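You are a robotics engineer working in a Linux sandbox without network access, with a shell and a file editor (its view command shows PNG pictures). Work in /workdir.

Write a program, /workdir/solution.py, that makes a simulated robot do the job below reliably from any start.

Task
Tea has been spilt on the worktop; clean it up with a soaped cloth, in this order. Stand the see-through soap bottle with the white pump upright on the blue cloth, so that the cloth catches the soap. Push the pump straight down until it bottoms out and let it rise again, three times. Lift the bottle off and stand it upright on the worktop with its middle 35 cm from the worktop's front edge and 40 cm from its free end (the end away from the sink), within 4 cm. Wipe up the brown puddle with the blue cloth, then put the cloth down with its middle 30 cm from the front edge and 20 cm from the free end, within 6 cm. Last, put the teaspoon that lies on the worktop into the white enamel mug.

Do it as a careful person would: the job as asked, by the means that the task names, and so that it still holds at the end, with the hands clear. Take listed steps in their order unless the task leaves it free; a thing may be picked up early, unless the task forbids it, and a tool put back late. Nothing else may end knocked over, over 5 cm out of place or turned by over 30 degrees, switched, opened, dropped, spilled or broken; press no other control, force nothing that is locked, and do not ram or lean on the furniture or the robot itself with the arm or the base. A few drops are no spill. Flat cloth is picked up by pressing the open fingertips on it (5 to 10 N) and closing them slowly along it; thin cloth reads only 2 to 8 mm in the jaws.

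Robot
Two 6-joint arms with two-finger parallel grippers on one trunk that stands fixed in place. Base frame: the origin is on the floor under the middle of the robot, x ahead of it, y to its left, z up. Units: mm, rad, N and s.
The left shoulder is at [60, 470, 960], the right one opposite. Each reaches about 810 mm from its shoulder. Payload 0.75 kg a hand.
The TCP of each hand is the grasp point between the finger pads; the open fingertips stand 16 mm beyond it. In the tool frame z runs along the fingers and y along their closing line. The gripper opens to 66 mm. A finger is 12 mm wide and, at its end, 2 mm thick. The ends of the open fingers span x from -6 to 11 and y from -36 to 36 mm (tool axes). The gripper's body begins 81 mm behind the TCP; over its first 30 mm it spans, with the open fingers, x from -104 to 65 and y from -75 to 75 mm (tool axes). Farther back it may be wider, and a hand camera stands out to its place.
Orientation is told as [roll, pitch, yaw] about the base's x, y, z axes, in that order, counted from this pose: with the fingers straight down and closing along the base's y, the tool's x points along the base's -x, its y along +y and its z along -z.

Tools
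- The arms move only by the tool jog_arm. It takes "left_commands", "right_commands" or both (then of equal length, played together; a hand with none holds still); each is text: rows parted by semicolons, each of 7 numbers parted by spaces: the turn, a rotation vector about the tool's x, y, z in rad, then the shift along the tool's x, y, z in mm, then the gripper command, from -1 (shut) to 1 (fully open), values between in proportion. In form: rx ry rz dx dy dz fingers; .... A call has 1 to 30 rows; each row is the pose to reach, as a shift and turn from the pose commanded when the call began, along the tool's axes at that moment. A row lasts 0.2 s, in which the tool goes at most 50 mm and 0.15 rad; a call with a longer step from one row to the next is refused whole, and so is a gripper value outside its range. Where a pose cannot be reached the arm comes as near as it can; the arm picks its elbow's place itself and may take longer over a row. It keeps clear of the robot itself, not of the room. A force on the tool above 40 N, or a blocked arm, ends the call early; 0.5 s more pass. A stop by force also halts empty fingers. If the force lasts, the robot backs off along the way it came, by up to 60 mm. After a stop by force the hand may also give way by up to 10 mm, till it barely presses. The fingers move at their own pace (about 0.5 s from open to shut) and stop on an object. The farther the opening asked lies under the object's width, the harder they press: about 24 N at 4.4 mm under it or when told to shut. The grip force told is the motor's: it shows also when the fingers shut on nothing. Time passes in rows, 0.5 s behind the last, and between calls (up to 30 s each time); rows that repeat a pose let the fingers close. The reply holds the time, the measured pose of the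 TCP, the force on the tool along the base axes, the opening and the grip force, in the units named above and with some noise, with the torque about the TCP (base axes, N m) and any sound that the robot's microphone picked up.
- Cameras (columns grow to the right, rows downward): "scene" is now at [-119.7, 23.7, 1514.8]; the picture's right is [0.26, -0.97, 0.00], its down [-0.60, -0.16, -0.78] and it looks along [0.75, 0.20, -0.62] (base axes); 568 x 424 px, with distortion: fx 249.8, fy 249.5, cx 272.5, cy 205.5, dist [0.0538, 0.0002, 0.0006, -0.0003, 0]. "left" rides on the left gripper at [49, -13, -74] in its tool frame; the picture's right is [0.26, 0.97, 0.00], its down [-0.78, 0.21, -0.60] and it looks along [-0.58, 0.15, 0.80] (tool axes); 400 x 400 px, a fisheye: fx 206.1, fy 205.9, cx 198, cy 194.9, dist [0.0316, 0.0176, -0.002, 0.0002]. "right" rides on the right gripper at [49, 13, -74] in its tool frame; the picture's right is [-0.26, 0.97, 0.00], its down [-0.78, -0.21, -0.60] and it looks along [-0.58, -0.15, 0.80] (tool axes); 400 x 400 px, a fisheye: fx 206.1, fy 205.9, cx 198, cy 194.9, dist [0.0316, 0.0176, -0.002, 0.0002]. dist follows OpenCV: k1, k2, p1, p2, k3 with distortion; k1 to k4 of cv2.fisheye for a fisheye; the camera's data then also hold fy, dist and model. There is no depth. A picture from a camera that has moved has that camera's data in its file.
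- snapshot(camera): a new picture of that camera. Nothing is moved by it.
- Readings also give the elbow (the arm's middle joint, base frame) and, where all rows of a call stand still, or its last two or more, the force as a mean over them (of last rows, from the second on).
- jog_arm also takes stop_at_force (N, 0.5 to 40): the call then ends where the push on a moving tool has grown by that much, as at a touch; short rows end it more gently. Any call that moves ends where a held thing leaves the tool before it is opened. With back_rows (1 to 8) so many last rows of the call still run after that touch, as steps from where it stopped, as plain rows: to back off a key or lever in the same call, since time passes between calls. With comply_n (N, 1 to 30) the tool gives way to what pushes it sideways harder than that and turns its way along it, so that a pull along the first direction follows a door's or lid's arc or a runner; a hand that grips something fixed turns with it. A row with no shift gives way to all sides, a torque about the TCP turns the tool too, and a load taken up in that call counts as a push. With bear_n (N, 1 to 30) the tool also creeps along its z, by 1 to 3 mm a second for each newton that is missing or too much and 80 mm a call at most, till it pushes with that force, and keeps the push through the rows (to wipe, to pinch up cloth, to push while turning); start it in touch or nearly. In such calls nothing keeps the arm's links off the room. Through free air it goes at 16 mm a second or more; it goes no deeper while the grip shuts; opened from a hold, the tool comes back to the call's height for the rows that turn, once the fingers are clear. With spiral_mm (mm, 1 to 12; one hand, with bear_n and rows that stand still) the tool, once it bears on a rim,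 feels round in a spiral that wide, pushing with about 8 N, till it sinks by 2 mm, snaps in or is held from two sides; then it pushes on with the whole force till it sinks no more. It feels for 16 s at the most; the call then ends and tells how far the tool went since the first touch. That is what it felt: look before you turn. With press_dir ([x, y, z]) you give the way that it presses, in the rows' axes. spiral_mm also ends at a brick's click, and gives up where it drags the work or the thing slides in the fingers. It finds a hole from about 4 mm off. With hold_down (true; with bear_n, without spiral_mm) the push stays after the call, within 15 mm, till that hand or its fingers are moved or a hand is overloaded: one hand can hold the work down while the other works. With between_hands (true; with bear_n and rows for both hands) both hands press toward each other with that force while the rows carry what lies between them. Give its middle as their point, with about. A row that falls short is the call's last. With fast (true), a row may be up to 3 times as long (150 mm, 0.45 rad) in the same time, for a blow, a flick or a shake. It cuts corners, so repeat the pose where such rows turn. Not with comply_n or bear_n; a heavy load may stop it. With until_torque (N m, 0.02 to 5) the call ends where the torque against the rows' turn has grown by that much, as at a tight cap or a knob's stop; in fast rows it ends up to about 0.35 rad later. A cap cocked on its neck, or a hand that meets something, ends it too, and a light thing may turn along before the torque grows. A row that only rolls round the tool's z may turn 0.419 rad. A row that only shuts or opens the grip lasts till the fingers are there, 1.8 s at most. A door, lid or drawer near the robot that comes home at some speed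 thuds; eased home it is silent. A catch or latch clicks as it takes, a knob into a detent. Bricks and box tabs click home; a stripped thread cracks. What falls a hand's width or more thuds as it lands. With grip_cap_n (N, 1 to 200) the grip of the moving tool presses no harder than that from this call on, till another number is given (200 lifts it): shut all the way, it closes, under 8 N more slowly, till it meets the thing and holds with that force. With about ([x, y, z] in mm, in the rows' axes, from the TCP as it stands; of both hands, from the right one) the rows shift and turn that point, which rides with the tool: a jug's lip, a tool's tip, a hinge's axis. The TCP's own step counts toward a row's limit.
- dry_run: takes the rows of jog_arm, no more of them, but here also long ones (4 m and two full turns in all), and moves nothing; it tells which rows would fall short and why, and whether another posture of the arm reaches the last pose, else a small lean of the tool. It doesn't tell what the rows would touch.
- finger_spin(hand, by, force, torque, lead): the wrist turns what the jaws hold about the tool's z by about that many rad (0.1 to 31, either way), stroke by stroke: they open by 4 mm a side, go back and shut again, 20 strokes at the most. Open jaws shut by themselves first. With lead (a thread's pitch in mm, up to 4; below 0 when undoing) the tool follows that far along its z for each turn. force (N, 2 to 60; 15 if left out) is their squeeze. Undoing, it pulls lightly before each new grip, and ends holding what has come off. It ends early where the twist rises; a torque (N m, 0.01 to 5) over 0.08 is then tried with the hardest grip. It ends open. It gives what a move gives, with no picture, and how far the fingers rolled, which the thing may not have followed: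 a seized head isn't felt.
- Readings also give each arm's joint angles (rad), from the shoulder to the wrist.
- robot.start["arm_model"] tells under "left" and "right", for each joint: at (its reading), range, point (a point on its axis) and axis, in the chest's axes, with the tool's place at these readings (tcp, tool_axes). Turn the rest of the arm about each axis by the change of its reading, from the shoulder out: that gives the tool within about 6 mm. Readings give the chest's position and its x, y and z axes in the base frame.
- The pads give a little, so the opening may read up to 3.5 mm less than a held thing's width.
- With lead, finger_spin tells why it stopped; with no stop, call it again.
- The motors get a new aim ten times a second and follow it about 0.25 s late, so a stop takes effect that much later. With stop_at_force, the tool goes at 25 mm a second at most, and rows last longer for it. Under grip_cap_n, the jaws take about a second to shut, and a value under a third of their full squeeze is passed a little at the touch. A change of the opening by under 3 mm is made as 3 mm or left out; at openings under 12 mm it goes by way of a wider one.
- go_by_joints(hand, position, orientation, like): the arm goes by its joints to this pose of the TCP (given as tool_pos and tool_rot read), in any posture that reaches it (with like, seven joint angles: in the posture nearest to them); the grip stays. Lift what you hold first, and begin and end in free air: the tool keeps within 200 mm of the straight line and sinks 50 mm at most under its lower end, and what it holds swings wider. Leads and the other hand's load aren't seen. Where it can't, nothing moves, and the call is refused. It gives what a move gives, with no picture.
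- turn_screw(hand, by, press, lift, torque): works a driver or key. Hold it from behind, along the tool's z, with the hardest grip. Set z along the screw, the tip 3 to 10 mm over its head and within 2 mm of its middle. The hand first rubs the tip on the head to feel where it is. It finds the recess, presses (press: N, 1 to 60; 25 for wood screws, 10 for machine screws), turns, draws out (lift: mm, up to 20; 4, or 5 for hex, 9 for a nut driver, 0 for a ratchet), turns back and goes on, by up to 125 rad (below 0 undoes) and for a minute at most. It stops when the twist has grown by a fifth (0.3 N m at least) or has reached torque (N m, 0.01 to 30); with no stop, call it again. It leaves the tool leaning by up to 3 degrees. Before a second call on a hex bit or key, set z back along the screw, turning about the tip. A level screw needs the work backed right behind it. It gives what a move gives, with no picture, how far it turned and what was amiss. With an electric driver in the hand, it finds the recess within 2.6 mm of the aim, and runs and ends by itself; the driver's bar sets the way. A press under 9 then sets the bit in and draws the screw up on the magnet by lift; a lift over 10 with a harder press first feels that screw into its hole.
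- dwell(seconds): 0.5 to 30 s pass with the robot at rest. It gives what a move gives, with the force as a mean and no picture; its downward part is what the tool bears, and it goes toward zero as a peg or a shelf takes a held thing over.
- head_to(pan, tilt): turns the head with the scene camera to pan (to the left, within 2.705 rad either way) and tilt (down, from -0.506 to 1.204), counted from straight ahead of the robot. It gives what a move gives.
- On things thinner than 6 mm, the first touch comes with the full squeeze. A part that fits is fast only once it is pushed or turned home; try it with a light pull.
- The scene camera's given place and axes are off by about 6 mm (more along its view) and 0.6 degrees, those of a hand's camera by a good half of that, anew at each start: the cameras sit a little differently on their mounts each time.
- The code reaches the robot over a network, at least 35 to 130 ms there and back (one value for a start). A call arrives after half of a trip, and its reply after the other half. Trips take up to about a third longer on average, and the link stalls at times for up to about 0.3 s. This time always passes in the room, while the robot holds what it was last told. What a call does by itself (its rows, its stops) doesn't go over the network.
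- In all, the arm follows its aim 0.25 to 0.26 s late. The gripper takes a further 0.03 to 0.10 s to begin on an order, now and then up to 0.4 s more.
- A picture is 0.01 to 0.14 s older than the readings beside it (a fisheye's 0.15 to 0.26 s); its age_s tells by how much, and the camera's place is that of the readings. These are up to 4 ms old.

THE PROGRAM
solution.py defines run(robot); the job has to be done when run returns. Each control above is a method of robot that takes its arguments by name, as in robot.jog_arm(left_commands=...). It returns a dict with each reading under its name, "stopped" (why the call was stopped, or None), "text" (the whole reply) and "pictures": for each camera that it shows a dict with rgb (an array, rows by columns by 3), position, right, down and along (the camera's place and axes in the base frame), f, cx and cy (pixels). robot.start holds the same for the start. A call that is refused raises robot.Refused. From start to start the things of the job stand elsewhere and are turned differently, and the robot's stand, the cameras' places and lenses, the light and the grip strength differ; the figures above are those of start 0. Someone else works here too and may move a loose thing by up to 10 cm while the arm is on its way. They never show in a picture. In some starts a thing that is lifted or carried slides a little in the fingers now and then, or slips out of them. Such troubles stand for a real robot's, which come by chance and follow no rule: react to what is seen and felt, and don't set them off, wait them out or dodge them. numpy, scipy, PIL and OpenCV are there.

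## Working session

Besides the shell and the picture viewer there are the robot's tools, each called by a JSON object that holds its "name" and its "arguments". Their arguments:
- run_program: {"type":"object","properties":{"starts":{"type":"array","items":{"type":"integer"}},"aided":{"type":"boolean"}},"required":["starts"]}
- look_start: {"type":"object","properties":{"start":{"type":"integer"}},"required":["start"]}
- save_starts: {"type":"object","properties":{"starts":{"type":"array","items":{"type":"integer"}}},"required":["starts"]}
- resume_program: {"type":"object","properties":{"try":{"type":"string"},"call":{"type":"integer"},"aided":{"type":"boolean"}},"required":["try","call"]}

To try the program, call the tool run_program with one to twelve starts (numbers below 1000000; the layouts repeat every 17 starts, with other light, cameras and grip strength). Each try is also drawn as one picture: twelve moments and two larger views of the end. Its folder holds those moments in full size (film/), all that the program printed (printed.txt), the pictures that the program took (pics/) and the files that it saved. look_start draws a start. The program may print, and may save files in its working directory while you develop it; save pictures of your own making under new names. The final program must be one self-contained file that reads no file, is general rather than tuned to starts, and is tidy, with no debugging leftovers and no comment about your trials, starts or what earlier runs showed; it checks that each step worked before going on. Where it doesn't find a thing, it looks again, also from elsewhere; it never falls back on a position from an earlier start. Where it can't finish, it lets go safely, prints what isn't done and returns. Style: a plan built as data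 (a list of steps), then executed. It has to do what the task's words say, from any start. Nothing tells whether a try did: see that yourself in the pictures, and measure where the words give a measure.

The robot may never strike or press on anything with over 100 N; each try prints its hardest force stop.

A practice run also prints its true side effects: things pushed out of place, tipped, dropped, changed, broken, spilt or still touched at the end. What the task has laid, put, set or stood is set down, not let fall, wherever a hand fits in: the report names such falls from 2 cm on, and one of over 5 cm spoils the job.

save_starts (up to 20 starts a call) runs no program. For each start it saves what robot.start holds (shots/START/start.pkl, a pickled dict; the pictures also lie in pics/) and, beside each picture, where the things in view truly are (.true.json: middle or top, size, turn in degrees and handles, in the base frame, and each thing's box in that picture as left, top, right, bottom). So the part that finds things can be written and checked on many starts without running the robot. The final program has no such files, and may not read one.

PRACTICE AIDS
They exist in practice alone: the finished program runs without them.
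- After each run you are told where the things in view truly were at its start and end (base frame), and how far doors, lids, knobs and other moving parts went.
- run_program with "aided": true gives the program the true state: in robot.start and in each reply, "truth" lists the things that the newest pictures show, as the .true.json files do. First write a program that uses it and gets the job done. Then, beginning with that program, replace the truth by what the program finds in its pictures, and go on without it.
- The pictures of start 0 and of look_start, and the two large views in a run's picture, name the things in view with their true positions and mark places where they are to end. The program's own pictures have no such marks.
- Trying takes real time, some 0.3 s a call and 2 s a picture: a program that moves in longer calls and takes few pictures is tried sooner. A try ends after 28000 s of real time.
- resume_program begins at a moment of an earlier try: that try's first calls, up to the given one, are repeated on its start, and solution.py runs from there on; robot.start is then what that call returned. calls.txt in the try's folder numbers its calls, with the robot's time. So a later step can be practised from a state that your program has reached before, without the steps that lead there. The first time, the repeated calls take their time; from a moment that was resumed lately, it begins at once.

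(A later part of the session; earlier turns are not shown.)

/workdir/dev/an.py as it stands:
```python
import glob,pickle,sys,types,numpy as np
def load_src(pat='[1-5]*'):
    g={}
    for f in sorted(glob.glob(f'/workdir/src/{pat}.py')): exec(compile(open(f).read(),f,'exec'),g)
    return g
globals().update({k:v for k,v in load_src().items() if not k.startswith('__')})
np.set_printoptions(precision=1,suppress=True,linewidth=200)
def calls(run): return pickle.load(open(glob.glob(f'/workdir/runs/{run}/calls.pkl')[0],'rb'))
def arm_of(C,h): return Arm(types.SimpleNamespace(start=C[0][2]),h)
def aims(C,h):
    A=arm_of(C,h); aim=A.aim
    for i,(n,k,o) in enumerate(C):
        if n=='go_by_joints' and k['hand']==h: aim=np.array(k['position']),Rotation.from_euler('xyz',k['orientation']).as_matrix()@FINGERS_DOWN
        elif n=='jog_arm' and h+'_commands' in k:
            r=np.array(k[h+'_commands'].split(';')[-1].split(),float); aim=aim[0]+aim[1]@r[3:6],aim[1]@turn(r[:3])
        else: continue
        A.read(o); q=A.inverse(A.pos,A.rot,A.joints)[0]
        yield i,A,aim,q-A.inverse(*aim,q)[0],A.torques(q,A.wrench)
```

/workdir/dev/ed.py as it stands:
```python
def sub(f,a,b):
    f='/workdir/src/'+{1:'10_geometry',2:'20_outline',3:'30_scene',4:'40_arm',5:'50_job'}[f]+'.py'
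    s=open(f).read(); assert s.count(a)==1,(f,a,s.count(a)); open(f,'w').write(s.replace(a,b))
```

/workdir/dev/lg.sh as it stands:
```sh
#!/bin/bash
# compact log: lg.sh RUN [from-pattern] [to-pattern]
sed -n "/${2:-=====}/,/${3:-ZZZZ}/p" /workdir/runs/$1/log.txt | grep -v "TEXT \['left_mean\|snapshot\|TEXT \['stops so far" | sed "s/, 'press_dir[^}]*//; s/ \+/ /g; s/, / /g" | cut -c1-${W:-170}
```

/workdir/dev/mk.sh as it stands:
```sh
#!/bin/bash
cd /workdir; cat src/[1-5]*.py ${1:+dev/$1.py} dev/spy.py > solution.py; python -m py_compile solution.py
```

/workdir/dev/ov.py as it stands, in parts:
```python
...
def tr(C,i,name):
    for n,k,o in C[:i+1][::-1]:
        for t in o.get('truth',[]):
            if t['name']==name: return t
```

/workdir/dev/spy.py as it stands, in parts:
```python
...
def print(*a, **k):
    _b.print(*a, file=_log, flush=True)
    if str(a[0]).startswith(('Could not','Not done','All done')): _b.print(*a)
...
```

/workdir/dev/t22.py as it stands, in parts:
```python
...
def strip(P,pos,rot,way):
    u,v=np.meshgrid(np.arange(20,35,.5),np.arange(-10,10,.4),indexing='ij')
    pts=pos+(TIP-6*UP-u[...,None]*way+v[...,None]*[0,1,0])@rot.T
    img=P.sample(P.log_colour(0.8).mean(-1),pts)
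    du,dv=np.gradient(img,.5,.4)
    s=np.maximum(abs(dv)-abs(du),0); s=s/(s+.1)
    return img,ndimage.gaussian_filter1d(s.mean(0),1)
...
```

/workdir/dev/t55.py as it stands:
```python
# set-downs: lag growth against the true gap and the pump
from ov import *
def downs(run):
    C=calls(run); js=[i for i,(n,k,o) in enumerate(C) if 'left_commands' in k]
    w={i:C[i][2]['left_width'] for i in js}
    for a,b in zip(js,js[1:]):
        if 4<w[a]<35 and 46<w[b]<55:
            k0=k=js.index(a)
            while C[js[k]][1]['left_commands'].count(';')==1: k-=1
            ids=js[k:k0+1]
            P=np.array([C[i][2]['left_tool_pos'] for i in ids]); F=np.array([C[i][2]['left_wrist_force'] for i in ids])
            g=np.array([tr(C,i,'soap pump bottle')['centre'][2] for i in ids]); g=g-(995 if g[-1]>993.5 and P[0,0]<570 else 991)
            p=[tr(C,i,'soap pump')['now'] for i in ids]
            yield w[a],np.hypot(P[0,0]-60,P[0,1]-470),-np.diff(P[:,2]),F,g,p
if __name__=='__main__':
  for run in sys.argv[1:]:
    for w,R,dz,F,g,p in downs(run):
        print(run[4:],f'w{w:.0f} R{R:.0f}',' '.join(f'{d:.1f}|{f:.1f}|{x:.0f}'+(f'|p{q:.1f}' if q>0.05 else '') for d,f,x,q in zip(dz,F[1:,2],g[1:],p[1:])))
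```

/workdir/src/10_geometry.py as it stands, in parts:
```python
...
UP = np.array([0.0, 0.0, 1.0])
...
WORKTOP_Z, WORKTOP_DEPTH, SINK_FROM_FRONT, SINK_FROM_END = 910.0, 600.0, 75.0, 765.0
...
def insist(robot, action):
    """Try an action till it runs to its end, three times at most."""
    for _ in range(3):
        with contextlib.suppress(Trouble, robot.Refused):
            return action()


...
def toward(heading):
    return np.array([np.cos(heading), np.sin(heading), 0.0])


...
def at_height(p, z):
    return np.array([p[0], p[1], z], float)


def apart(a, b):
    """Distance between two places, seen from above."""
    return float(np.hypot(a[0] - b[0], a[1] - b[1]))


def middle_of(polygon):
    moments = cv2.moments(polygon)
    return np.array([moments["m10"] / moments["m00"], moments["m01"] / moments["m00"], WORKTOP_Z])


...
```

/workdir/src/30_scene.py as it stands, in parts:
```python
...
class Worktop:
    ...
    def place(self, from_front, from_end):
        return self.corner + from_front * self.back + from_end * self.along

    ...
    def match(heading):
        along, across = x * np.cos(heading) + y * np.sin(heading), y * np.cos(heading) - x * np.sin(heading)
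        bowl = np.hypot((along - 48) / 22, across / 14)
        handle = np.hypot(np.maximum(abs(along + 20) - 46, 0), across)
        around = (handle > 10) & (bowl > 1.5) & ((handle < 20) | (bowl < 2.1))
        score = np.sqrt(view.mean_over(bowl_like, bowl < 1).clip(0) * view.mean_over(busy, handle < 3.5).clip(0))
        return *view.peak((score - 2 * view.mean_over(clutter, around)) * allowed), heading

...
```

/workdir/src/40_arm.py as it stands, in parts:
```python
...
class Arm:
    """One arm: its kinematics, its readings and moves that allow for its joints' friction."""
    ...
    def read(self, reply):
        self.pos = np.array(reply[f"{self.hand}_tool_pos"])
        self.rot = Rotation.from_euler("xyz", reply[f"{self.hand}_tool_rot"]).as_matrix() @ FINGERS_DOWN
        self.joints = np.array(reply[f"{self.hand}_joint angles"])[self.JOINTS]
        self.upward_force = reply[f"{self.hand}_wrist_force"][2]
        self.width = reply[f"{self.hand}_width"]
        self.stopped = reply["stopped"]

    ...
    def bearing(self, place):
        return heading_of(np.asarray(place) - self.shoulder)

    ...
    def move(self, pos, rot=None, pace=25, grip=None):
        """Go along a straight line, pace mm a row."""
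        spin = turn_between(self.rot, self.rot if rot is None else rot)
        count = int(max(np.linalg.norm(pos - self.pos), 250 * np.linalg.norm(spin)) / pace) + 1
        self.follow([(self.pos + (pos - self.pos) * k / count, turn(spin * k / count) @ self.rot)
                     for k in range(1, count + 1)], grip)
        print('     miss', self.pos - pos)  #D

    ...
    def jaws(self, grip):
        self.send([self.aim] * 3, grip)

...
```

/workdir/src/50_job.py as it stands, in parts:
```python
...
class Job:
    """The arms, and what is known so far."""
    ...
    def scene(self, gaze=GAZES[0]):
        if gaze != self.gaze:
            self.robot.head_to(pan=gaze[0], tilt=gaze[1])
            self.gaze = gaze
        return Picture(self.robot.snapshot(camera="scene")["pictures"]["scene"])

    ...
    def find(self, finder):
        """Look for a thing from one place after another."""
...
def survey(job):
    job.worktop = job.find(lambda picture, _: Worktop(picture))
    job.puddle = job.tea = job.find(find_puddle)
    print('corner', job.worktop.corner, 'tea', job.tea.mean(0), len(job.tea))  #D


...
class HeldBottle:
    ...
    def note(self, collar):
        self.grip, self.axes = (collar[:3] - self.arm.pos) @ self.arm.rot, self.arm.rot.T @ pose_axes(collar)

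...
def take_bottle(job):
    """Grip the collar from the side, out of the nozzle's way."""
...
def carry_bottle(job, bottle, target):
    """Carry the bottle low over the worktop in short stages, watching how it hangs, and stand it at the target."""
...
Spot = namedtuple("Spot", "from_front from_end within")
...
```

```bash
cd /workdir/dev; python t55.py 025_start59 025_start218 025_start219; ls ../runs | awk -F_ '{print $1}' | uniq -c | tail -12
```

```text
start59 w16 R723 0.1|0.8|17 2.7|0.9|14 2.8|2.0|12 2.7|0.8|9 1.4|1.5|7 5.5|0.1|2 0.7|3.2|1
start59 w24 R716 1.2|0.3|3 2.7|1.7|1 0.5|4.1|0
start59 w24 R722 -1.6|2.8|25
start59 w24 R712 -0.5|1.7|10
start59 w25 R708 3.1|1.5|25 4.5|1.6|20 3.8|1.4|16 1.0|1.6|16 6.2|-0.9|9 -0.1|-0.6|9 5.3|0.3|4
start59 w24 R704 -1.6|0.3|13 -0.2|2.6|13
start59 w23 R721 3.7|1.3|23 3.6|0.7|19 1.2|1.5|18 6.3|0.1|11 -0.3|-0.4|12 1.8|1.8|10 1.3|0.6|9 1.5|2.3|7 5.9|-0.3|1 0.1|3.0|1
start218 w8 R718 3.2|2.3|15 2.9|2.7|12 3.0|0.5|9 2.7|2.7|6 3.0|1.7|3 0.2|3.1|3
start218 w27 R699 -1.9|-0.2|21 5.3|0.4|16 1.6|1.4|14 2.5|2.2|12 2.9|0.2|9 0.8|1.2|8 3.8|0.3|4 2.2|1.1|2 0.1|2.6|2
start218 w27 R719 3.8|0.1|4 0.1|-0.1|4 3.7|1.7|0 0.4|1.7|0|p0.3
start218 w25 R723 -0.1|0.1|1 0.8|1.1|0
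start218 w28 R728 
start218 w25 R718 2.9|0.8|1 0.9|1.2|0
start218 w26 R724 3.9|0.2|4 0.7|0.1|3 2.7|0.8|0 2.1|3.4|0|p1.8 -0.5|-0.3|0|p1.2 2.0|5.0|0|p3.0 0.6|4.3|0|p3.6
start219 w22 R727 -0.5|2.0|15 2.7|1.4|13 3.1|2.2|10 4.4|1.9|5 3.2|2.3|2 1.2|3.5|1 1.1|4.1|1|p1.0 -0.0|5.9|1|p1.0
start219 w24 R724 -2.0|0.3|7
start219 w24 R723 1.7|-5.7|14 1.6|-4.8|12 3.6|-7.3|8 -0.4|-5.0|9 2.9|-5.4|6 3.6|-5.8|2 1.8|-5.7|0 -0.4|-3.8|1
start219 w25 R722 0.3|-2.6|3 2.5|3.1|0 -0.0|3.3|0
start219 w24 R730 6.3|-0.9|4
start219 w25 R721 -1.0|0.6|5
start219 w24 R716 3.0|1.1|18 0.5|-3.0|18 1.5|0.5|16 3.2|1.1|13 5.7|0.6|7 3.6|0.6|4 3.4|1.5|0 -0.0|2.1|0
      8 014
      4 015
      3 016
      3 017
      8 018
     12 019
     10 020
      8 021
     12 022
     12 023
      3 024
      4 025
```

```bash
cd /workdir/dev; grep -h STAT ../runs/025_*/log.txt | sed 's/\.\([0-9]\)[0-9]*/.\1/g'; W=150 ./lg.sh 025_start44 "STAT 1" "STAT 2" | tail -50
```

```text
STAT 0 full  w 7.9 gap 3.0 moved 12 tilt 0 pump -0.0 yaw 129.0 151.0 calls 30 [678.0, 126.0, 991.0]
STAT 1 full  w 26.8 gap 2.0 moved 10 tilt 1 pump -0.0 yaw 152.0 156.0 calls 28 [672.0, 113.0, 991.0]
STAT 2 full  w 26.7 gap 0.0 moved 1 tilt 0 pump 0.3 yaw 169.0 169.0 calls 21 [699.0, 119.0, 991.0]
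STAT 3 full  w 25.4 gap 0.0 moved 1 tilt 0 pump -0.0 yaw 169.0 169.0 calls 14 [703.0, 125.0, 991.0]
STAT 4 early w 27.8 gap 5.0 moved 8 tilt 2 pump -0.0 yaw 179.0 -175.0 calls 21 [693.0, 121.0, 991.0]
STAT 5 full  w 25.1 gap 0.0 moved 1 tilt 0 pump -0.0 yaw -174.0 -174.0 calls 16 [696.0, 127.0, 991.0]
STAT 6 full  w 26.4 gap 0.0 moved 1 tilt 0 pump 3.6 yaw -171.0 -171.0 calls 22 [700.0, 125.0, 991.0]
STAT 0 full  w 22.2 gap 1.0 moved 8 tilt 0 pump 1.0 yaw 115.0 116.0 calls 30 [623.0, 11.0, 991.0]
STAT 1 full  w 23.7 gap 7.0 moved 36 tilt 7 pump -0.0 yaw 116.0 123.0 calls 23 [592.0, 1.0, 991.0]
STAT 2 full  w 24.0 gap 1.0 moved 4 tilt 0 pump -0.0 yaw 134.0 135.0 calls 24 [625.0, 16.0, 991.0]
STAT 3 full  w 24.6 gap 0.0 moved 1 tilt 0 pump -0.0 yaw 138.0 138.0 calls 17 [629.0, 20.0, 991.0]
STAT 4 early w 23.7 gap 4.0 moved 22 tilt 3 pump -0.0 yaw 141.0 142.0 calls 23 [617.0, 7.0, 991.0]
STAT 5 full  w 24.6 gap 5.0 moved 34 tilt 11 pump -0.0 yaw 143.0 142.0 calls 27 [586.0, -11.0, 991.0]
STAT 6 full  w 24.0 gap 0.0 moved 9 tilt 0 pump -0.0 yaw 146.0 142.0 calls 24 [591.0, -7.0, 991.0]
STAT 0 full  w 22.8 gap 1.0 moved 2 tilt 0 pump -0.0 yaw 122.0 124.0 calls 29 [635.0, 71.0, 991.0]
STAT 1 full  w 24.0 gap 1.0 moved 3 tilt 0 pump 0.3 yaw 124.0 124.0 calls 26 [636.0, 75.0, 991.0]
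STAT 2 full  w 23.2 gap 20.0 moved 66 tilt 20 pump -0.0 yaw 126.0 144.0 calls 29 [572.0, 66.0, 991.0]
STAT 3 full  w 23.6 gap 0.0 moved 4 tilt 0 pump -0.0 yaw 163.0 164.0 calls 32 [471.0, 252.0, 995.0]
STAT 4 early w 23.6 gap 10.0 moved 16 tilt 12 pump -0.0 yaw 163.0 158.0 calls 37 [615.0, 50.0, 991.0]
STAT 5 full  w 24.0 gap 19.0 moved 69 tilt 21 pump -0.0 yaw 158.0 163.0 calls 24 [571.0, 0.0, 991.0]
STAT 6 full  w 23.2 gap 1.0 moved 3 tilt 0 pump -0.0 yaw 166.0 167.0 calls 28 [593.0, 17.0, 991.0]
STAT 0 full  w 16.3 gap 1.0 moved 19 tilt 2 pump -0.0 yaw 113.0 114.0 calls 35 [615.0, 9.0, 991.0]
STAT 1 full  w 23.9 gap 0.0 moved 1 tilt 0 pump -0.0 yaw 115.0 115.0 calls 15 [615.0, 13.0, 991.0]
STAT 2 full  w 24.1 gap 25.0 moved 30 tilt 13 pump -0.0 yaw 120.0 126.0 calls 26 [593.0, -5.0, 991.0]
STAT 3 full  w 23.8 gap 10.0 moved 42 tilt 15 pump -0.0 yaw 128.0 152.0 calls 23 [562.0, -24.0, 991.0]
STAT 4 early w 25.0 gap 4.0 moved 22 tilt 3 pump -0.0 yaw 155.0 141.0 calls 25 [557.0, -32.0, 991.0]
STAT 5 full  w 23.9 gap 17.0 moved 68 tilt 19 pump -0.0 yaw 143.0 144.0 calls 31 [529.0, -76.0, 991.0]
STAT 6 full  w 23.2 gap 5.0 moved 31 tilt 10 pump -0.0 yaw 146.0 143.0 calls 36 [573.0, -55.0, 991.0]
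bottle fit [ 636.82 74.09 1097.88] [ 1. -1. -144.] 0.38
 grip [-21.15 0.05 3.72] clear 26 w 23.2
 #101 t163.2 L jog5 [637.3 72.5 1104.4] F [-23.3 9.8 -8.7] w 23.2 stopped in row 3 (left hand): the force on the tool passed its limit at 40 N (the re
 #102 t164.4 L jog3 [637.9 72.9 1107.7] F [-19.0 7.4 -7.2] w 23.2 
 miss [0.6 0.4 6.3]
 #103 t165.4 L jog2 [638.4 72.6 1109.8] F [1.3 -1.7 -1.5] w 23.2 
 #104 t166.4 L jog2 [638.7 72.7 1109.6] F [10.0 -5.0 1.7] w 23.2 
 #105 t168.2 L jog3 [639.1 73.9 1107.1] F [-6.0 1.7 -1.9] w 48.0 
bottle fit [ 644.03 78.01 1083.68] [ -3. 5. -143.] 0.39
 grip [-26.04 -6.44 4.12] clear 12 w 48.0
 way [-26.04 -6.44 4.12] -26.3
 #107 t172.8 L jog4 [639.4 73.5 1101.8] F [8.9 -4.2 3.4] w 48.2 
 miss [ 0.3 -0.4 4.05]
bottle fit [ 633.42 74.83 1072.04] [ -15. 15. -135.] 0.33
 way [-33.01 4.45 1.69] -32.7
 #109 t175.5 L jog7 [631.1 75.8 1093.0] F [23.9 -10.5 1.8] w 48.2 
 miss [-2.01 0.46 23.9 ]
bottle fit [ 614.13 64.19 1073.8 ] [ -8. 9. -137.] 0.38
 way [-21.71 20.64 3.9 ] -22.2
 #111 t177.3 L jog3 [630.7 75.6 1092.9] F [11.3 -5.7 9.1] w 48.2 
 miss [-0.4 -0.2 5.06]
bottle fit [ 613.64 64.03 1074.37] [ -8. 9. -136.] 0.39
 way [-21.25 20.54 3.6 ] -21.5
 #113 t179.7 L jog5 [611.6 64.5 1091.2] F [20.0 -9.8 2.6] w 48.2 
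 miss [-1.78 0.07 -1.7 ]
bottle fit [ 597.68 54.64 1073.67] [ -5. 3. -136.] 0.39
 way [-19.99 17.21 3.66] -20.5
 #115 t181.9 L jog5 [598.9 55.8 1088.5] F [20.8 -10.4 1.0] w 48.2 
 miss [ 1.45 0.73 -2.7 ]
bottle fit [ 586.83 46.52 1072.59] [ -2. -1. -136.] 0.42
 way [-18.33 15.32 3.92] -18.9
 #117 t184.0 L jog4 [588.6 49.8 1088.4] F [20.8 -10.5 0.5] w 48.0 
 miss [ 2.01 2.85 -0.1 ]
bottle fit [ 577.8 40.65 1073.58] [ -0. -4. -135.] 0.42
 way [-17.19 14.15 4.28] -17.8
 #119 t186.1 L jog4 [577.7 40.6 1088.3] F [20.2 -9.8 1.6] w 48.0 
 miss [ 0.15 -0.48 -0.1 ]
bottle fit [ 567.96 32.24 1074.99] [ 3. -8. -135.] 0.43
 way [-15.65 12.9 3.93] -16.3
 #121 t188.2 L jog4 [567.2 31.2 1087.1] F [16.1 -9.1 -1.9] w 48.0 
 miss [-0.53 -1.48 -1.2 ]
bottle fit [ 558.58 23.83 1075.44] [ 5. -11. -137.] 0.42
Could not stopped in row 3 (left hand): the force 
 #123 t190.3 L jog3 [567.0 31.4 1086.9] F [14.0 -9.2 -1.7] w 66.0 
 #124 t192.1 L jog6 [519.5 105.2 1077.4] F [16.7 -10.8 -1.6] w 66.0 
 miss [ 0.48 -0.84 -6.5 ]
 #125 t198.7 L jog30 [301.5 473.3 1157.6] F [0.5 -1.2 -10.4] w 66.0 
 #126 t199.4 L jog1 [301.3 473.8 1158.1] F [2.5 -1.0 -6.6] w 66.0 
 miss [1. 3.4 0.3]
STAT 2 full w 23.2 gap 20.0 moved 66 tilt 20 pump -0.0 yaw 126.0 144.0 calls 29 [572.0 66.0 991.0]
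```

```bash
cd /workdir/dev; cat ov.py | head -30; cat > t57.py <<'E'
from ov import *
import glob,os
rows=[]
for d in sorted(glob.glob('../runs/02[45]_*')+glob.glob('../runs/01[89]_*')+glob.glob('../runs/02[01]_*')):
    run=os.path.basename(d)
    try: C=calls(run)
    except Exception: continue
    prev=None
    for i,(n,k,o) in enumerate(C):
        if 'left_joint angles' not in o: continue
        if prev is not None and 'left_commands' in k and 4<o['left_width']<35 and 4<prev['left_width']<35 and o['left_tool_pos'][2]>1060 and 'bear_n' not in k:
            P=np.array(o['left_tool_pos']); r=P[:2]-[60,470]; R=np.linalg.norm(r); F=np.array(o['left_wrist_force'])
            dq=np.array(o['left_joint angles'])-prev['left_joint angles']; dp=P-prev['left_tool_pos']
            if R>670 and k['left_commands'].count(';')>1: rows.append((run,i,R,o['left_joint angles'][3],o['left_joint angles'][5],dq[1],dq[3],dp[:2]@r/R,dp[2],F[:2]@r/R,F[2],bool(o['stopped'])))
        prev=o
for r in rows:
    if r[-1] or r[0].startswith('025_start44') or r[0].startswith('025_start59'): print('%s #%d R%.0f el%.2f wr%.2f dsh%.3f del%.3f dr%.0f dz%.0f Fr%.0f Fz%.0f %s'%(r[:-1]+('STOP' if r[-1] else '',)))
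E
python t57.py | cut -c5- | head -130
```

```text
from an import *
from PIL import Image
def overlay(P,outline,pose,k=4,r=70,c=None,txt=''):
    pts=np.concatenate([p[0] for p in outline(pose_axes(pose).T@(P.eye-pose[:3]))]); uv=P.pixels(placed(pose,pts))
    im=cv2.resize(P.rgb,None,fx=k,fy=k,interpolation=cv2.INTER_CUBIC)
    for u in (uv+.5)*k-.5: cv2.circle(im,tuple(np.round(u*16).astype(int)),20,(255,0,0),-1,cv2.LINE_AA,4)
    c=P.pixels(pose[:3]) if c is None else c
    im=cv2.getRectSubPix(im,(2*r*k,2*r*k),tuple(map(float,c*k))); cv2.putText(im,txt,(3,14),0,.5,(255,255,0),1,cv2.LINE_AA); return im
def sheet(ims,cols,fn='/workdir/dev/z.png'):
    h=max(i.shape[0] for i in ims); w=max(i.shape[1] for i in ims)
    W=np.zeros((h*-(-len(ims)//cols),w*cols,3),np.uint8)
    for j,i in enumerate(ims): W[(j//cols)*h:(j//cols)*h+i.shape[0],(j%cols)*w:(j%cols)*w+i.shape[1]]=i
    Image.fromarray(W).save(fn)
def looks(run,hand):
    C=calls(run); A=arm_of(C,hand)
    for i,(n,k,o) in enumerate(C):
        if hand+'_tool_pos' in o: A.read(o)
        if n=='snapshot' and k['camera']==hand:
            A.robot.snapshot=lambda camera:o
            yield i,A,A.look(),C
def tr(C,i,name):
    for n,k,o in C[:i+1][::-1]:
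        for t in o.get('truth',[]):
            if t['name']==name: return t
start31 #122 R709 el0.91 wr0.62 dsh-0.004 del0.012 dr0 dz-3 Fr3 Fz-0 STOP
start32 #89 R735 el0.71 wr0.62 dsh-0.002 del0.085 dr1 dz-26 Fr10 Fz1 STOP
start218 #61 R682 el1.05 wr0.66 dsh-0.025 del0.096 dr-6 dz-21 Fr-22 Fz-6 STOP
start218 #138 R720 el0.75 wr0.67 dsh-0.014 del0.125 dr-1 dz-38 Fr-26 Fz-6 STOP
start218 #169 R719 el0.80 wr0.61 dsh-0.003 del0.024 dr0 dz-6 Fr-20 Fz-8 STOP
start219 #63 R696 el0.98 wr0.62 dsh-0.005 del0.044 dr-2 dz-14 Fr-24 Fz-9 STOP
start219 #148 R729 el0.66 wr0.68 dsh-0.024 del0.157 dr-1 dz-41 Fr-30 Fz-7 STOP
start219 #216 R720 el0.76 wr0.66 dsh-0.013 del0.101 dr-2 dz-30 Fr-29 Fz-9 STOP
start44 #131 R698 el0.99 wr0.60 dsh-0.005 del0.044 dr-2 dz-14 Fr-26 Fz-9 STOP
start44 #201 R704 el0.90 wr0.63 dsh-0.014 del0.056 dr-3 dz-12 Fr-29 Fz-9 STOP
start218 #65 R697 el0.97 wr0.65 dsh-0.012 del0.054 dr-3 dz-14 Fr-23 Fz-6 STOP
start218 #106 R718 el0.94 wr0.43 dsh-0.002 del0.096 dr-1 dz-31 Fr-5 Fz-4 STOP
start218 #138 R721 el0.78 wr0.66 dsh-0.013 del0.121 dr-0 dz-38 Fr-25 Fz-7 STOP
start218 #167 R727 el0.71 wr0.63 dsh-0.004 del0.086 dr5 dz-31 Fr-28 Fz-7 STOP
start218 #199 R717 el0.82 wr0.65 dsh-0.010 del0.099 dr-2 dz-34 Fr-25 Fz-7 STOP
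start218 #228 R723 el0.75 wr0.62 dsh-0.002 del0.075 dr5 dz-28 Fr-28 Fz-8 STOP
start219 #63 R723 el0.76 wr0.64 dsh-0.020 del0.124 dr-2 dz-33 Fr-29 Fz-8 STOP
start219 #136 R720 el0.79 wr0.64 dsh-0.014 del0.125 dr-1 dz-38 Fr-31 Fz-10 STOP
start219 #166 R729 el0.70 wr0.62 dsh0.000 del0.082 dr5 dz-32 Fr-24 Fz-8 STOP
start219 #204 R720 el0.76 wr0.66 dsh-0.013 del0.102 dr-2 dz-31 Fr-30 Fz-9 STOP
start219 #244 R716 el0.82 wr0.59 dsh-0.002 del0.027 dr4 dz-10 Fr8 Fz1 STOP
start44 #24 R697 el1.04 wr0.43 dsh0.110 del-0.191 dr40 dz1 Fr-26 Fz-7 
start44 #26 R698 el1.09 wr0.41 dsh0.007 del0.056 dr1 dz-18 Fr4 Fz2 
start44 #28 R698 el1.10 wr0.41 dsh0.002 del0.009 dr-0 dz-4 Fr4 Fz2 
start44 #60 R700 el0.92 wr0.62 dsh0.002 del-0.120 dr2 dz36 Fr-2 Fz-14 
start44 #62 R693 el1.02 wr0.59 dsh-0.034 del0.101 dr-7 dz-18 Fr-26 Fz-8 STOP
start44 #63 R694 el1.01 wr0.59 dsh0.006 del-0.005 dr1 dz1 Fr-20 Fz-7 
start44 #99 R700 el0.94 wr0.62 dsh0.002 del-0.096 dr2 dz26 Fr7 Fz-15 
start44 #101 R701 el0.96 wr0.58 dsh-0.005 del0.030 dr1 dz-12 Fr-25 Fz-9 STOP
start44 #102 R701 el0.96 wr0.58 dsh0.002 del-0.002 dr0 dz3 Fr-20 Fz-7 
start44 #192 R697 el1.10 wr0.41 dsh0.270 del-0.428 dr79 dz-1 Fr-26 Fz-6 
start44 #194 R699 el1.13 wr0.40 dsh0.020 del0.035 dr2 dz-19 Fr3 Fz1 
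start44 #196 R699 el1.14 wr0.41 dsh0.001 del0.005 dr0 dz-2 Fr4 Fz2 
start44 #236 R696 el0.95 wr0.64 dsh0.000 del-0.096 dr1 dz27 Fr18 Fz-12 
start44 #238 R694 el0.98 wr0.63 dsh-0.006 del0.035 dr-2 dz-12 Fr-25 Fz-9 STOP
start44 #239 R694 el0.98 wr0.63 dsh0.000 del-0.003 dr0 dz2 Fr-17 Fz-6 
start44 #273 R698 el0.94 wr0.62 dsh-0.003 del-0.110 dr2 dz33 Fr7 Fz-12 
start44 #275 R698 el0.98 wr0.58 dsh-0.009 del0.044 dr1 dz-12 Fr-21 Fz-8 STOP
start44 #276 R698 el0.98 wr0.58 dsh0.000 del0.000 dr0 dz1 Fr-19 Fz-7 
start59 #24 R688 el1.10 wr0.48 dsh0.084 del-0.168 dr31 dz-7 Fr-24 Fz-6 
start59 #26 R691 el1.12 wr0.50 dsh0.010 del0.021 dr2 dz6 Fr5 Fz2 
start59 #28 R723 el0.92 wr0.42 dsh0.124 del-0.199 dr34 dz-5 Fr-28 Fz-5 
start59 #30 R723 el0.88 wr0.43 dsh0.002 del-0.045 dr-0 dz-2 Fr-22 Fz-8 
start59 #32 R723 el0.92 wr0.42 dsh0.002 del0.042 dr0 dz-11 Fr6 Fz2 
start59 #34 R723 el0.93 wr0.41 dsh0.002 del0.012 dr0 dz-5 Fr7 Fz2 
start59 #66 R717 el0.74 wr0.64 dsh-0.002 del-0.120 dr-1 dz38 Fr-31 Fz-10 
start59 #68 R714 el0.85 wr0.62 dsh-0.016 del0.111 dr-3 dz-32 Fr-28 Fz-8 STOP
start59 #69 R716 el0.84 wr0.61 dsh0.011 del-0.012 dr2 dz-1 Fr-5 Fz-2 
start59 #94 R717 el0.73 wr0.65 dsh0.000 del-0.122 dr-0 dz38 Fr-34 Fz-12 
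start59 #96 R722 el0.79 wr0.58 dsh0.001 del0.050 dr6 dz-21 Fr-27 Fz-8 STOP
start59 #97 R722 el0.78 wr0.59 dsh0.000 del-0.010 dr-0 dz5 Fr-28 Fz-9 
start59 #135 R712 el0.79 wr0.64 dsh-0.004 del-0.126 dr0 dz40 Fr-24 Fz-12 
start59 #137 R710 el0.88 wr0.62 dsh-0.005 del0.089 dr-2 dz-31 Fr-31 Fz-10 STOP
start59 #138 R712 el0.88 wr0.61 dsh0.003 del0.000 dr2 dz1 Fr-10 Fz-2 
start59 #171 R707 el0.91 wr0.62 dsh-0.002 del-0.113 dr2 dz35 Fr-1 Fz-13 
start59 #173 R705 el0.88 wr0.63 dsh-0.003 del-0.025 dr-2 dz-10 Fr9 Fz-15 
start59 #175 R707 el0.88 wr0.61 dsh-0.004 del-0.003 dr2 dz5 Fr3 Fz0 STOP
start59 #176 R708 el0.88 wr0.60 dsh0.000 del0.003 dr1 dz1 Fr10 Fz2 
start59 #209 R708 el0.93 wr0.60 dsh-0.003 del-0.092 dr3 dz28 Fr4 Fz-15 
start59 #211 R706 el0.83 wr0.63 dsh-0.004 del-0.100 dr-2 dz10 Fr-22 Fz-11 
start59 #213 R703 el0.92 wr0.61 dsh-0.014 del0.081 dr-3 dz-24 Fr-28 Fz-9 STOP
start59 #214 R704 el0.91 wr0.61 dsh0.005 del-0.004 dr1 dz0 Fr-20 Fz-5 
start59 #253 R718 el0.80 wr0.62 dsh-0.004 del-0.119 dr0 dz38 Fr-0 Fz-13 
start59 #255 R720 el0.83 wr0.59 dsh-0.002 del0.033 dr2 dz-12 Fr-29 Fz-7 STOP
start59 #256 R721 el0.83 wr0.58 dsh0.000 del-0.007 dr1 dz4 Fr-6 Fz-2 
```

```bash
cd /workdir/dev; ls ../runs/021_* -d | head -3; ls ../runs/021_start*/ | head -20; cat > t58.py <<'E'
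from ov import *
import glob,os,re
for d in sorted(glob.glob('../runs/01[89]_*')+glob.glob('../runs/02[01]_*')):
    run=os.path.basename(d)
    try: C=calls(run); L=open(d+'/log.txt').read().split('\n')
    except Exception: continue
    if not any('truth' in o for _,_,o in C): 
        print(run,'unaided',[l[11:] for l in L if l.startswith('BOTTLE off')][1:]); continue
    W=tr(C,5,'worktop'); out=[]; last=0
    for l in L:
        m=re.match(r'  #(\d+)',l)
        if m: last=int(m.group(1))
        if l.startswith('BOTTLE off'):
            e=np.array(l[11:].strip('[] ').split(),float)
            if np.linalg.norm(e)<60:
                b=tr(C,last,'soap pump bottle')['centre']
                g=np.array(W['top'] if 'top' in W else W['centre'])[:2]-[588,93]+[630,70] if W else np.array([630,70])
                out.append('est %s true %s'%(e.round(),(b[:2]-g).round()))
    print(run,out)
E
python t58.py
```

```text
../runs/021_start34
../runs/021_start37
../runs/021_start41
../runs/021_start34/:
calls.pkl
calls.txt
film
film.png
log.txt
pics
printed.txt
solution.py

../runs/021_start37/:
calls.pkl
calls.txt
film
film.png
log.txt
pics
printed.txt
solution.py

018_start0 ['est [-10.  -9.] true [-11. -11.]']
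018_start1 ['est [-6. -2.] true [-11.   2.]', 'est [-6. -2.] true [-11.   2.]']
018_start11 ['est [-12.   6.] true [ 1. -4.]', 'est [-12.   6.] true [ 1. -4.]']
018_start13 ['est [  4. -16.] true [-11. -11.]', 'est [  4. -16.] true [-11. -11.]']
018_start15 ['est [ 2. -0.] true [  4. -52.]', 'est [-0. -2.] true [  4. -52.]']
018_start4 ['est [ 4. -2.] true [-1. -5.]', 'est [ 2. -4.] true [-1. -5.]']
018_start7 ['est [  2. -14.] true [11. 27.]', 'est [  2. -14.] true [11. 27.]']
018_start8 ['est [-8. -6.] true [  9. -62.]', 'est [-8. -6.] true [  9. -62.]']
019_start17 ['est [-4.  8.] true [11. -2.]', 'est [-4.  8.] true [11. -2.]']
019_start19 ['est [2. 5.] true [ 9. -2.]', 'est [2. 7.] true [ 9. -2.]']
019_start20 ['est [-4.  3.] true [-3. 98.]', 'est [-2.  3.] true [-3. 98.]']
019_start22 ['est [-10.   3.] true [5. 1.]', 'est [-10.   3.] true [5. 1.]']
019_start23 ['est [-4. -1.] true [-3. -4.]', 'est [-4. -1.] true [-3. -4.]']
019_start24 ['est [ -6. -10.] true [-3. 41.]', 'est [ -6. -10.] true [-3. 41.]']
019_start26 ['est [-0. -1.] true [-7. -2.]', 'est [-0. -1.] true [-7. -2.]']
019_start27 ['est [  0. -16.] true [-12. -10.]', 'est [  0. -16.] true [-12. -10.]']
019_start29 ['est [-4. -4.] true [-9. -5.]']
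019_start30 ['est [ -4. -16.] true [ -3. -17.]', 'est [ -4. -16.] true [ -3. -17.]']
019_start31 ['est [-2. -2.] true [42. 48.]']
019_start33 ['est [-2. -6.] true [-7. 43.]', 'est [-2. -6.] true [-7. 43.]']
020_start18 ['est [-0. -1.] true [-8.  3.]', 'est [-0. -1.] true [-8.  3.]']
020_start21 ['est [-10. -10.] true [ -9. -13.]', 'est [-10. -10.] true [ -9. -13.]']
020_start25 ['est [ 6. -0.] true [  5. -57.]', 'est [ 6. -0.] true [  5. -57.]']
020_start26 ['est [2. 1.] true [-5.  0.]', 'est [ 4. -1.] true [-5.  0.]']
020_start28 ['est [-18. -11.] true [ -2. -22.]', 'est [ 2. -7.] true [ 18. -17.]', 'est [ 2. -7.] true [ 18. -17.]']
020_start29 ['est [-4. -6.] true [-9. -5.]', 'est [-4. -4.] true [-9. -5.]']
020_start31 ['est [-10. -20.] true [35. 32.]', 'est [  0. -10.] true [44. 45.]', 'est [  0. -10.] true [44. 45.]']
020_start32 ['est [-2.  5.] true [ 16. -52.]', 'est [-2.  3.] true [ 16. -52.]']
020_start46 ['est [-2. -4.] true [-2. -1.]', 'est [-2. -4.] true [-2. -1.]']
020_start48 ['est [ 4. -7.] true [61. 34.]', 'est [ 4. -7.] true [61. 34.]']
021_start34 ['est [ 2. -3.] true [ 4. -4.]', 'est [ 2. -3.] true [ 4. -4.]']
021_start37 ['est [-2.  1.] true [ -8. 102.]', 'est [-2.  1.] true [ -8. 102.]']
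021_start41 ['est [ -6. -24.] true [-5. 28.]', 'est [ 0. -0.] true [ 1. 51.]', 'est [ 0. -0.] true [ 1. 51.]']
021_start42 ['est [-6.  9.] true [ 16. -48.]', 'est [-6.  9.] true [ 16. -48.]']
021_start44 ['est [-4. -8.] true [-4. -8.]', 'est [-4. -8.] true [-4. -8.]']
021_start49 ['est [ -8. -11.] true [  7. -68.]', 'est [-10. -13.] true [  7. -68.]']
021_start59 ['est [-2. -9.] true [ -5. -55.]', 'est [-2. -9.] true [ -5. -55.]']
021_start65 ['est [-10.  -2.] true [45. 48.]', 'est [-10.  -2.] true [45. 48.]']
```

```bash
cd /workdir/dev; rm -rf src_v5; cp -r ../src src_v5; python - <<'E'
from ed import sub
sub(5,"        forces = [arm.upward_force]\n","        forces = [max(arm.upward_force, Arm.SINKING_FORCE)]\n")
sub(4,"    STIFFNESS =","    SINKING_FORCE = 2.0                                         # what friction reads as while the hand sinks\n    STIFFNESS =")
sub(5,'''    """Carry the bottle low over the worktop in short stages, watching how it hangs, and stand it at the target."""
    start = at_height(bottle.standing, WORKTOP_Z)
''','''    """Carry the bottle low over the worktop in short stages, watching how it hangs, and stand it at the target.

    It comes down a little outward, since drawing a loaded arm in from a full stretch trips the stop by force.
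    """
    start, short = at_height(bottle.standing, WORKTOP_Z), target - 7 * toward(bottle.arm.bearing(target))
''')
sub(5,"np.linspace(start, target, stages + 1)","np.linspace(start, short, stages + 1)")
sub(5,"Spot(350, 400, 20)","Spot(350, 400, 26)")
sub(5,"Spot(350, 400, 30)","Spot(350, 400, 31)")
E
cat > e11.py <<'E'

def run(robot):
    job = Job(robot); survey(job); arm = job.left
    middle = middle_of(job.find(find_cloth)); goal = job.worktop.place(350, 400)
    out = toward(arm.bearing(goal)); side = np.cross(UP, out)
    for k, target in enumerate([middle + [30, 10, 0], goal - 35 * out + 15 * side, goal, goal + 25 * side]):
        n = len(_calls)
        try:
            bottle = take_bottle(job)
            arm.load = 0.0; arm.jaws(44); arm.move(arm.pos + 22 * UP, pace=8); arm.jaws(0); arm.load = 5.0
            bottle.note(bottle.standing)
            n = len(_calls)
            carry_bottle(job, bottle, target + job.scene_error)
        except Trouble as e:
            print('Could not', str(e)[:40]); insist(robot, job.withdraw)
        job.scene()
        T = [(o.get('left_width'), t, p) for _, kk, o in _calls[n:] for t in o.get('truth', []) if t['name'] == 'soap pump bottle' for p in o['truth'] if p['name'] == 'soap pump']
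        i = next(i for i, t in enumerate(T) if t[0] and t[0] > 40)
        held = ([t for t in T[:i] if t[0]] or T)[-1]
        print('STAT', k, 'w', held[0], 'gap', held[1]['centre'][2] - T[-1][1]['centre'][2], 'moved', round(apart(held[1]['centre'], T[-1][1]['centre'])),
              'tilt', max(t[1]['tilt'] for t in T[i:]), 'pump', max(t[2]['now'] for t in T), 'stops', sum(bool(o.get('stopped')) for _, _, o in _calls[n:]), 'calls', len(_calls) - n, T[-1][1]['centre'])
        if T[-1][1]['tilt'] > 30: break
E
./mk.sh e11
```

```text
(no output)
```

{"name": "run_program", "arguments": {"starts": [219,218,44,59,32,31], "aided": true}}

```text
start 219: the program ran to its end; ended at 275 s after 165 calls; force stops 1, the hardest at 40 N; side effects: none; picture: runs/026_start219/film.png
truly, at the start (base frame, mm): soap pump bottle middle [450.0, -30.0, 991.0], turned 90.0 degrees; microfibre cloth middle [446.0, 191.0, 913.0], its own corners [[589.0, 65.0, 913.0], [575.0, 324.0, 913.0], [312.0, 313.0, 913.0], [327.0, 54.0, 914.0]], 100% lying open; soap pump middle [441.0, -30.0, 1104.0], slid to -0.0 (shut 0.0, open 13.0); left sink unit worktop top [588.0, 43.0, 910.0], turned -90.0 degrees; teaspoon middle [387.0, -112.0, 917.0], turned -11.0 degrees; enamel mug middle [552.0, -223.0, 950.0], turned -162.0 degrees
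truly, at the end (base frame, mm): soap pump bottle middle [633.0, 33.0, 991.0], turned 149.0 degrees; microfibre cloth middle [446.0, 191.0, 913.0], its own corners [[589.0, 65.0, 913.0], [575.0, 324.0, 913.0], [312.0, 313.0, 913.0], [327.0, 54.0, 914.0]], 100% lying open; soap pump middle [629.0, 25.0, 1104.0], slid to -0.0 (shut 0.0, open 13.0); left sink unit worktop top [588.0, 43.0, 910.0], turned -90.0 degrees; teaspoon middle [387.0, -112.0, 917.0], turned -11.0 degrees; enamel mug middle [552.0, -223.0, 950.0], turned -162.0 degrees
truly, parts that move: soap pump slides from 0 (shut) to 13 (open) mm: -0 at the start, -0 to 0.8 on the way, -0 at the end; glass cleaner trigger turns from 0 (shut) to 20 (open) degrees: -0 at the start, -0 to -0 on the way, -0 at the end
Could not stopped in row 4 (left hand): the force

start 218: the program ran to its end; ended at 227 s after 126 calls; force stops 1, the hardest at 40 N; side effects: none; picture: runs/026_start218/film.png
truly, at the start (base frame, mm): soap pump bottle middle [500.0, 70.0, 991.0], turned 90.0 degrees; microfibre cloth middle [496.0, 291.0, 913.0], its own corners [[639.0, 165.0, 913.0], [625.0, 424.0, 913.0], [362.0, 413.0, 913.0], [377.0, 154.0, 914.0]], 100% lying open; soap pump middle [491.0, 70.0, 1104.0], slid to -0.0 (shut 0.0, open 13.0); left sink unit worktop top [638.0, 143.0, 910.0], turned -90.0 degrees; teaspoon middle [396.0, -146.0, 917.0], turned 136.0 degrees; enamel mug middle [600.0, -119.0, 950.0], turned -98.0 degrees
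truly, at the end (base frame, mm): soap pump bottle middle [697.0, 130.0, 991.0], turned 157.0 degrees; microfibre cloth middle [496.0, 291.0, 913.0], its own corners [[639.0, 165.0, 913.0], [625.0, 424.0, 913.0], [362.0, 413.0, 913.0], [377.0, 154.0, 914.0]], 100% lying open; soap pump middle [693.0, 122.0, 1104.0], slid to -0.0 (shut 0.0, open 13.0); left sink unit worktop top [638.0, 143.0, 910.0], turned -90.0 degrees; teaspoon middle [396.0, -146.0, 917.0], turned 136.0 degrees; enamel mug middle [600.0, -119.0, 950.0], turned -98.0 degrees
truly, parts that move: soap pump slides from 0 (shut) to 13 (open) mm: -0 at the start, -0 to 0.4 on the way, -0 at the end; glass cleaner trigger turns from 0 (shut) to 20 (open) degrees: -0 at the start, -0 to -0 on the way, -0 at the end
Could not the bottle is not where it was expected
Could not stopped in row 3 (left hand): the force

start 44: the program ran to its end; ended at 287 s after 167 calls; force stops 1, the hardest at 40 N; side effects: none; picture: runs/026_start44/film.png
truly, at the start (base frame, mm): soap pump bottle middle [450.0, 20.0, 991.0], turned 90.0 degrees; microfibre cloth middle [446.0, 241.0, 913.0], its own corners [[589.0, 115.0, 913.0], [575.0, 374.0, 913.0], [312.0, 363.0, 913.0], [327.0, 104.0, 914.0]], 100% lying open; soap pump middle [441.0, 20.0, 1104.0], slid to -0.0 (shut 0.0, open 13.0); left sink unit worktop top [588.0, 93.0, 910.0], turned -90.0 degrees; teaspoon middle [377.0, -199.0, 917.0], turned -54.0 degrees; enamel mug middle [538.0, -123.0, 950.0], turned -173.0 degrees
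truly, at the end (base frame, mm): soap pump bottle middle [628.0, 65.0, 991.0], turned 140.0 degrees; microfibre cloth middle [446.0, 241.0, 913.0], its own corners [[589.0, 115.0, 913.0], [575.0, 374.0, 913.0], [312.0, 363.0, 913.0], [327.0, 104.0, 914.0]], 100% lying open; soap pump middle [622.0, 58.0, 1104.0], slid to -0.0 (shut 0.0, open 13.0); left sink unit worktop top [588.0, 93.0, 910.0], turned -90.0 degrees; teaspoon middle [377.0, -199.0, 917.0], turned -54.0 degrees; enamel mug middle [538.0, -123.0, 950.0], turned -173.0 degrees
truly, parts that move: soap pump slides from 0 (shut) to 13 (open) mm: -0 at the start, -0 to -0 on the way, -0 at the end; glass cleaner trigger turns from 0 (shut) to 20 (open) degrees: -0 at the start, -0 to -0 on the way, -0 at the end
Could not stopped in row 3 (left hand): the force

start 59: the program ran to its end; ended at 304 s after 168 calls; force stops 1, the hardest at 40 N; side effects: none; picture: runs/026_start59/film.png
truly, at the start (base frame, mm): soap pump bottle middle [450.0, -30.0, 991.0], turned 90.0 degrees; microfibre cloth middle [446.0, 191.0, 913.0], its own corners [[589.0, 65.0, 913.0], [575.0, 324.0, 913.0], [312.0, 313.0, 913.0], [327.0, 54.0, 914.0]], 100% lying open; soap pump middle [441.0, -30.0, 1104.0], slid to -0.0 (shut 0.0, open 13.0); left sink unit worktop top [588.0, 43.0, 910.0], turned -90.0 degrees; teaspoon middle [397.0, -262.0, 917.0], turned 77.0 degrees; enamel mug middle [595.0, -111.0, 950.0], turned 162.0 degrees
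truly, at the end (base frame, mm): soap pump bottle middle [639.0, 28.0, 991.0], turned 135.0 degrees; microfibre cloth middle [446.0, 191.0, 913.0], its own corners [[589.0, 65.0, 913.0], [575.0, 324.0, 913.0], [312.0, 313.0, 913.0], [327.0, 54.0, 914.0]], 100% lying open; soap pump middle [633.0, 21.0, 1104.0], slid to -0.0 (shut 0.0, open 13.0); left sink unit worktop top [588.0, 43.0, 910.0], turned -90.0 degrees; teaspoon middle [397.0, -262.0, 917.0], turned 77.0 degrees; enamel mug middle [595.0, -111.0, 950.0], turned 162.0 degrees
truly, parts that move: soap pump slides from 0 (shut) to 13 (open) mm: -0 at the start, -0 to 0.1 on the way, -0 at the end; glass cleaner trigger turns from 0 (shut) to 20 (open) degrees: -0 at the start, -0 to -0 on the way, -0 at the end
Could not stopped in row 3 (left hand): the force

start 32: the program ran to its end; ended at 284 s after 161 calls; force stops 3, the hardest at 40 N; side effects: none; picture: runs/026_start32/film.png
truly, at the start (base frame, mm): soap pump bottle middle [450.0, -30.0, 991.0], turned 90.0 degrees; microfibre cloth middle [446.0, 191.0, 913.0], its own corners [[589.0, 65.0, 913.0], [575.0, 324.0, 913.0], [312.0, 313.0, 913.0], [327.0, 54.0, 914.0]], 100% lying open; soap pump middle [441.0, -30.0, 1104.0], slid to -0.0 (shut 0.0, open 13.0); left sink unit worktop top [588.0, 43.0, 910.0], turned -90.0 degrees; teaspoon middle [387.0, -112.0, 917.0], turned -11.0 degrees; enamel mug middle [552.0, -223.0, 950.0], turned -162.0 degrees
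truly, at the end (base frame, mm): soap pump bottle middle [647.0, 13.0, 991.0], turned 135.0 degrees; microfibre cloth middle [446.0, 191.0, 913.0], its own corners [[588.0, 65.0, 913.0], [575.0, 324.0, 913.0], [312.0, 313.0, 913.0], [327.0, 54.0, 914.0]], 100% lying open; soap pump middle [640.0, 6.0, 1104.0], slid to -0.0 (shut 0.0, open 13.0); left sink unit worktop top [588.0, 43.0, 910.0], turned -90.0 degrees; teaspoon middle [387.0, -112.0, 917.0], turned -11.0 degrees; enamel mug middle [552.0, -223.0, 950.0], turned -162.0 degrees
truly, parts that move: soap pump slides from 0 (shut) to 13 (open) mm: -0 at the start, -0 to 0.4 on the way, -0 at the end; glass cleaner trigger turns from 0 (shut) to 20 (open) degrees: -0 at the start, -0 to -0 on the way, -0 at the end
Could not stopped in row 3 (left hand): the force

start 31: the program ran to its end; ended at 284 s after 159 calls; force stops 1, the hardest at 40 N; side effects: none; picture: runs/026_start31/film.png
truly, at the start (base frame, mm): soap pump bottle middle [500.0, 70.0, 991.0], turned 90.0 degrees; microfibre cloth middle [496.0, 291.0, 913.0], its own corners [[639.0, 165.0, 913.0], [625.0, 424.0, 913.0], [362.0, 413.0, 913.0], [377.0, 154.0, 914.0]], 100% lying open; soap pump middle [491.0, 70.0, 1104.0], slid to -0.0 (shut 0.0, open 13.0); left sink unit worktop top [638.0, 143.0, 910.0], turned -90.0 degrees; teaspoon middle [396.0, -146.0, 917.0], turned 136.0 degrees; enamel mug middle [600.0, -119.0, 950.0], turned -98.0 degrees
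truly, at the end (base frame, mm): soap pump bottle middle [681.0, 137.0, 991.0], turned 145.0 degrees; microfibre cloth middle [496.0, 291.0, 913.0], its own corners [[639.0, 165.0, 913.0], [625.0, 424.0, 913.0], [362.0, 413.0, 913.0], [377.0, 154.0, 914.0]], 100% lying open; soap pump middle [675.0, 129.0, 1104.0], slid to -0.0 (shut 0.0, open 13.0); left sink unit worktop top [638.0, 143.0, 910.0], turned -90.0 degrees; teaspoon middle [396.0, -146.0, 917.0], turned 136.0 degrees; enamel mug middle [600.0, -119.0, 950.0], turned -98.0 degrees
truly, parts that move: soap pump slides from 0 (shut) to 13 (open) mm: -0 at the start, -0 to -0 on the way, -0 at the end; glass cleaner trigger turns from 0 (shut) to 20 (open) degrees: -0 at the start, -0 to -0 on the way, -0 at the end
Could not stopped in row 3 (left hand): the force
```

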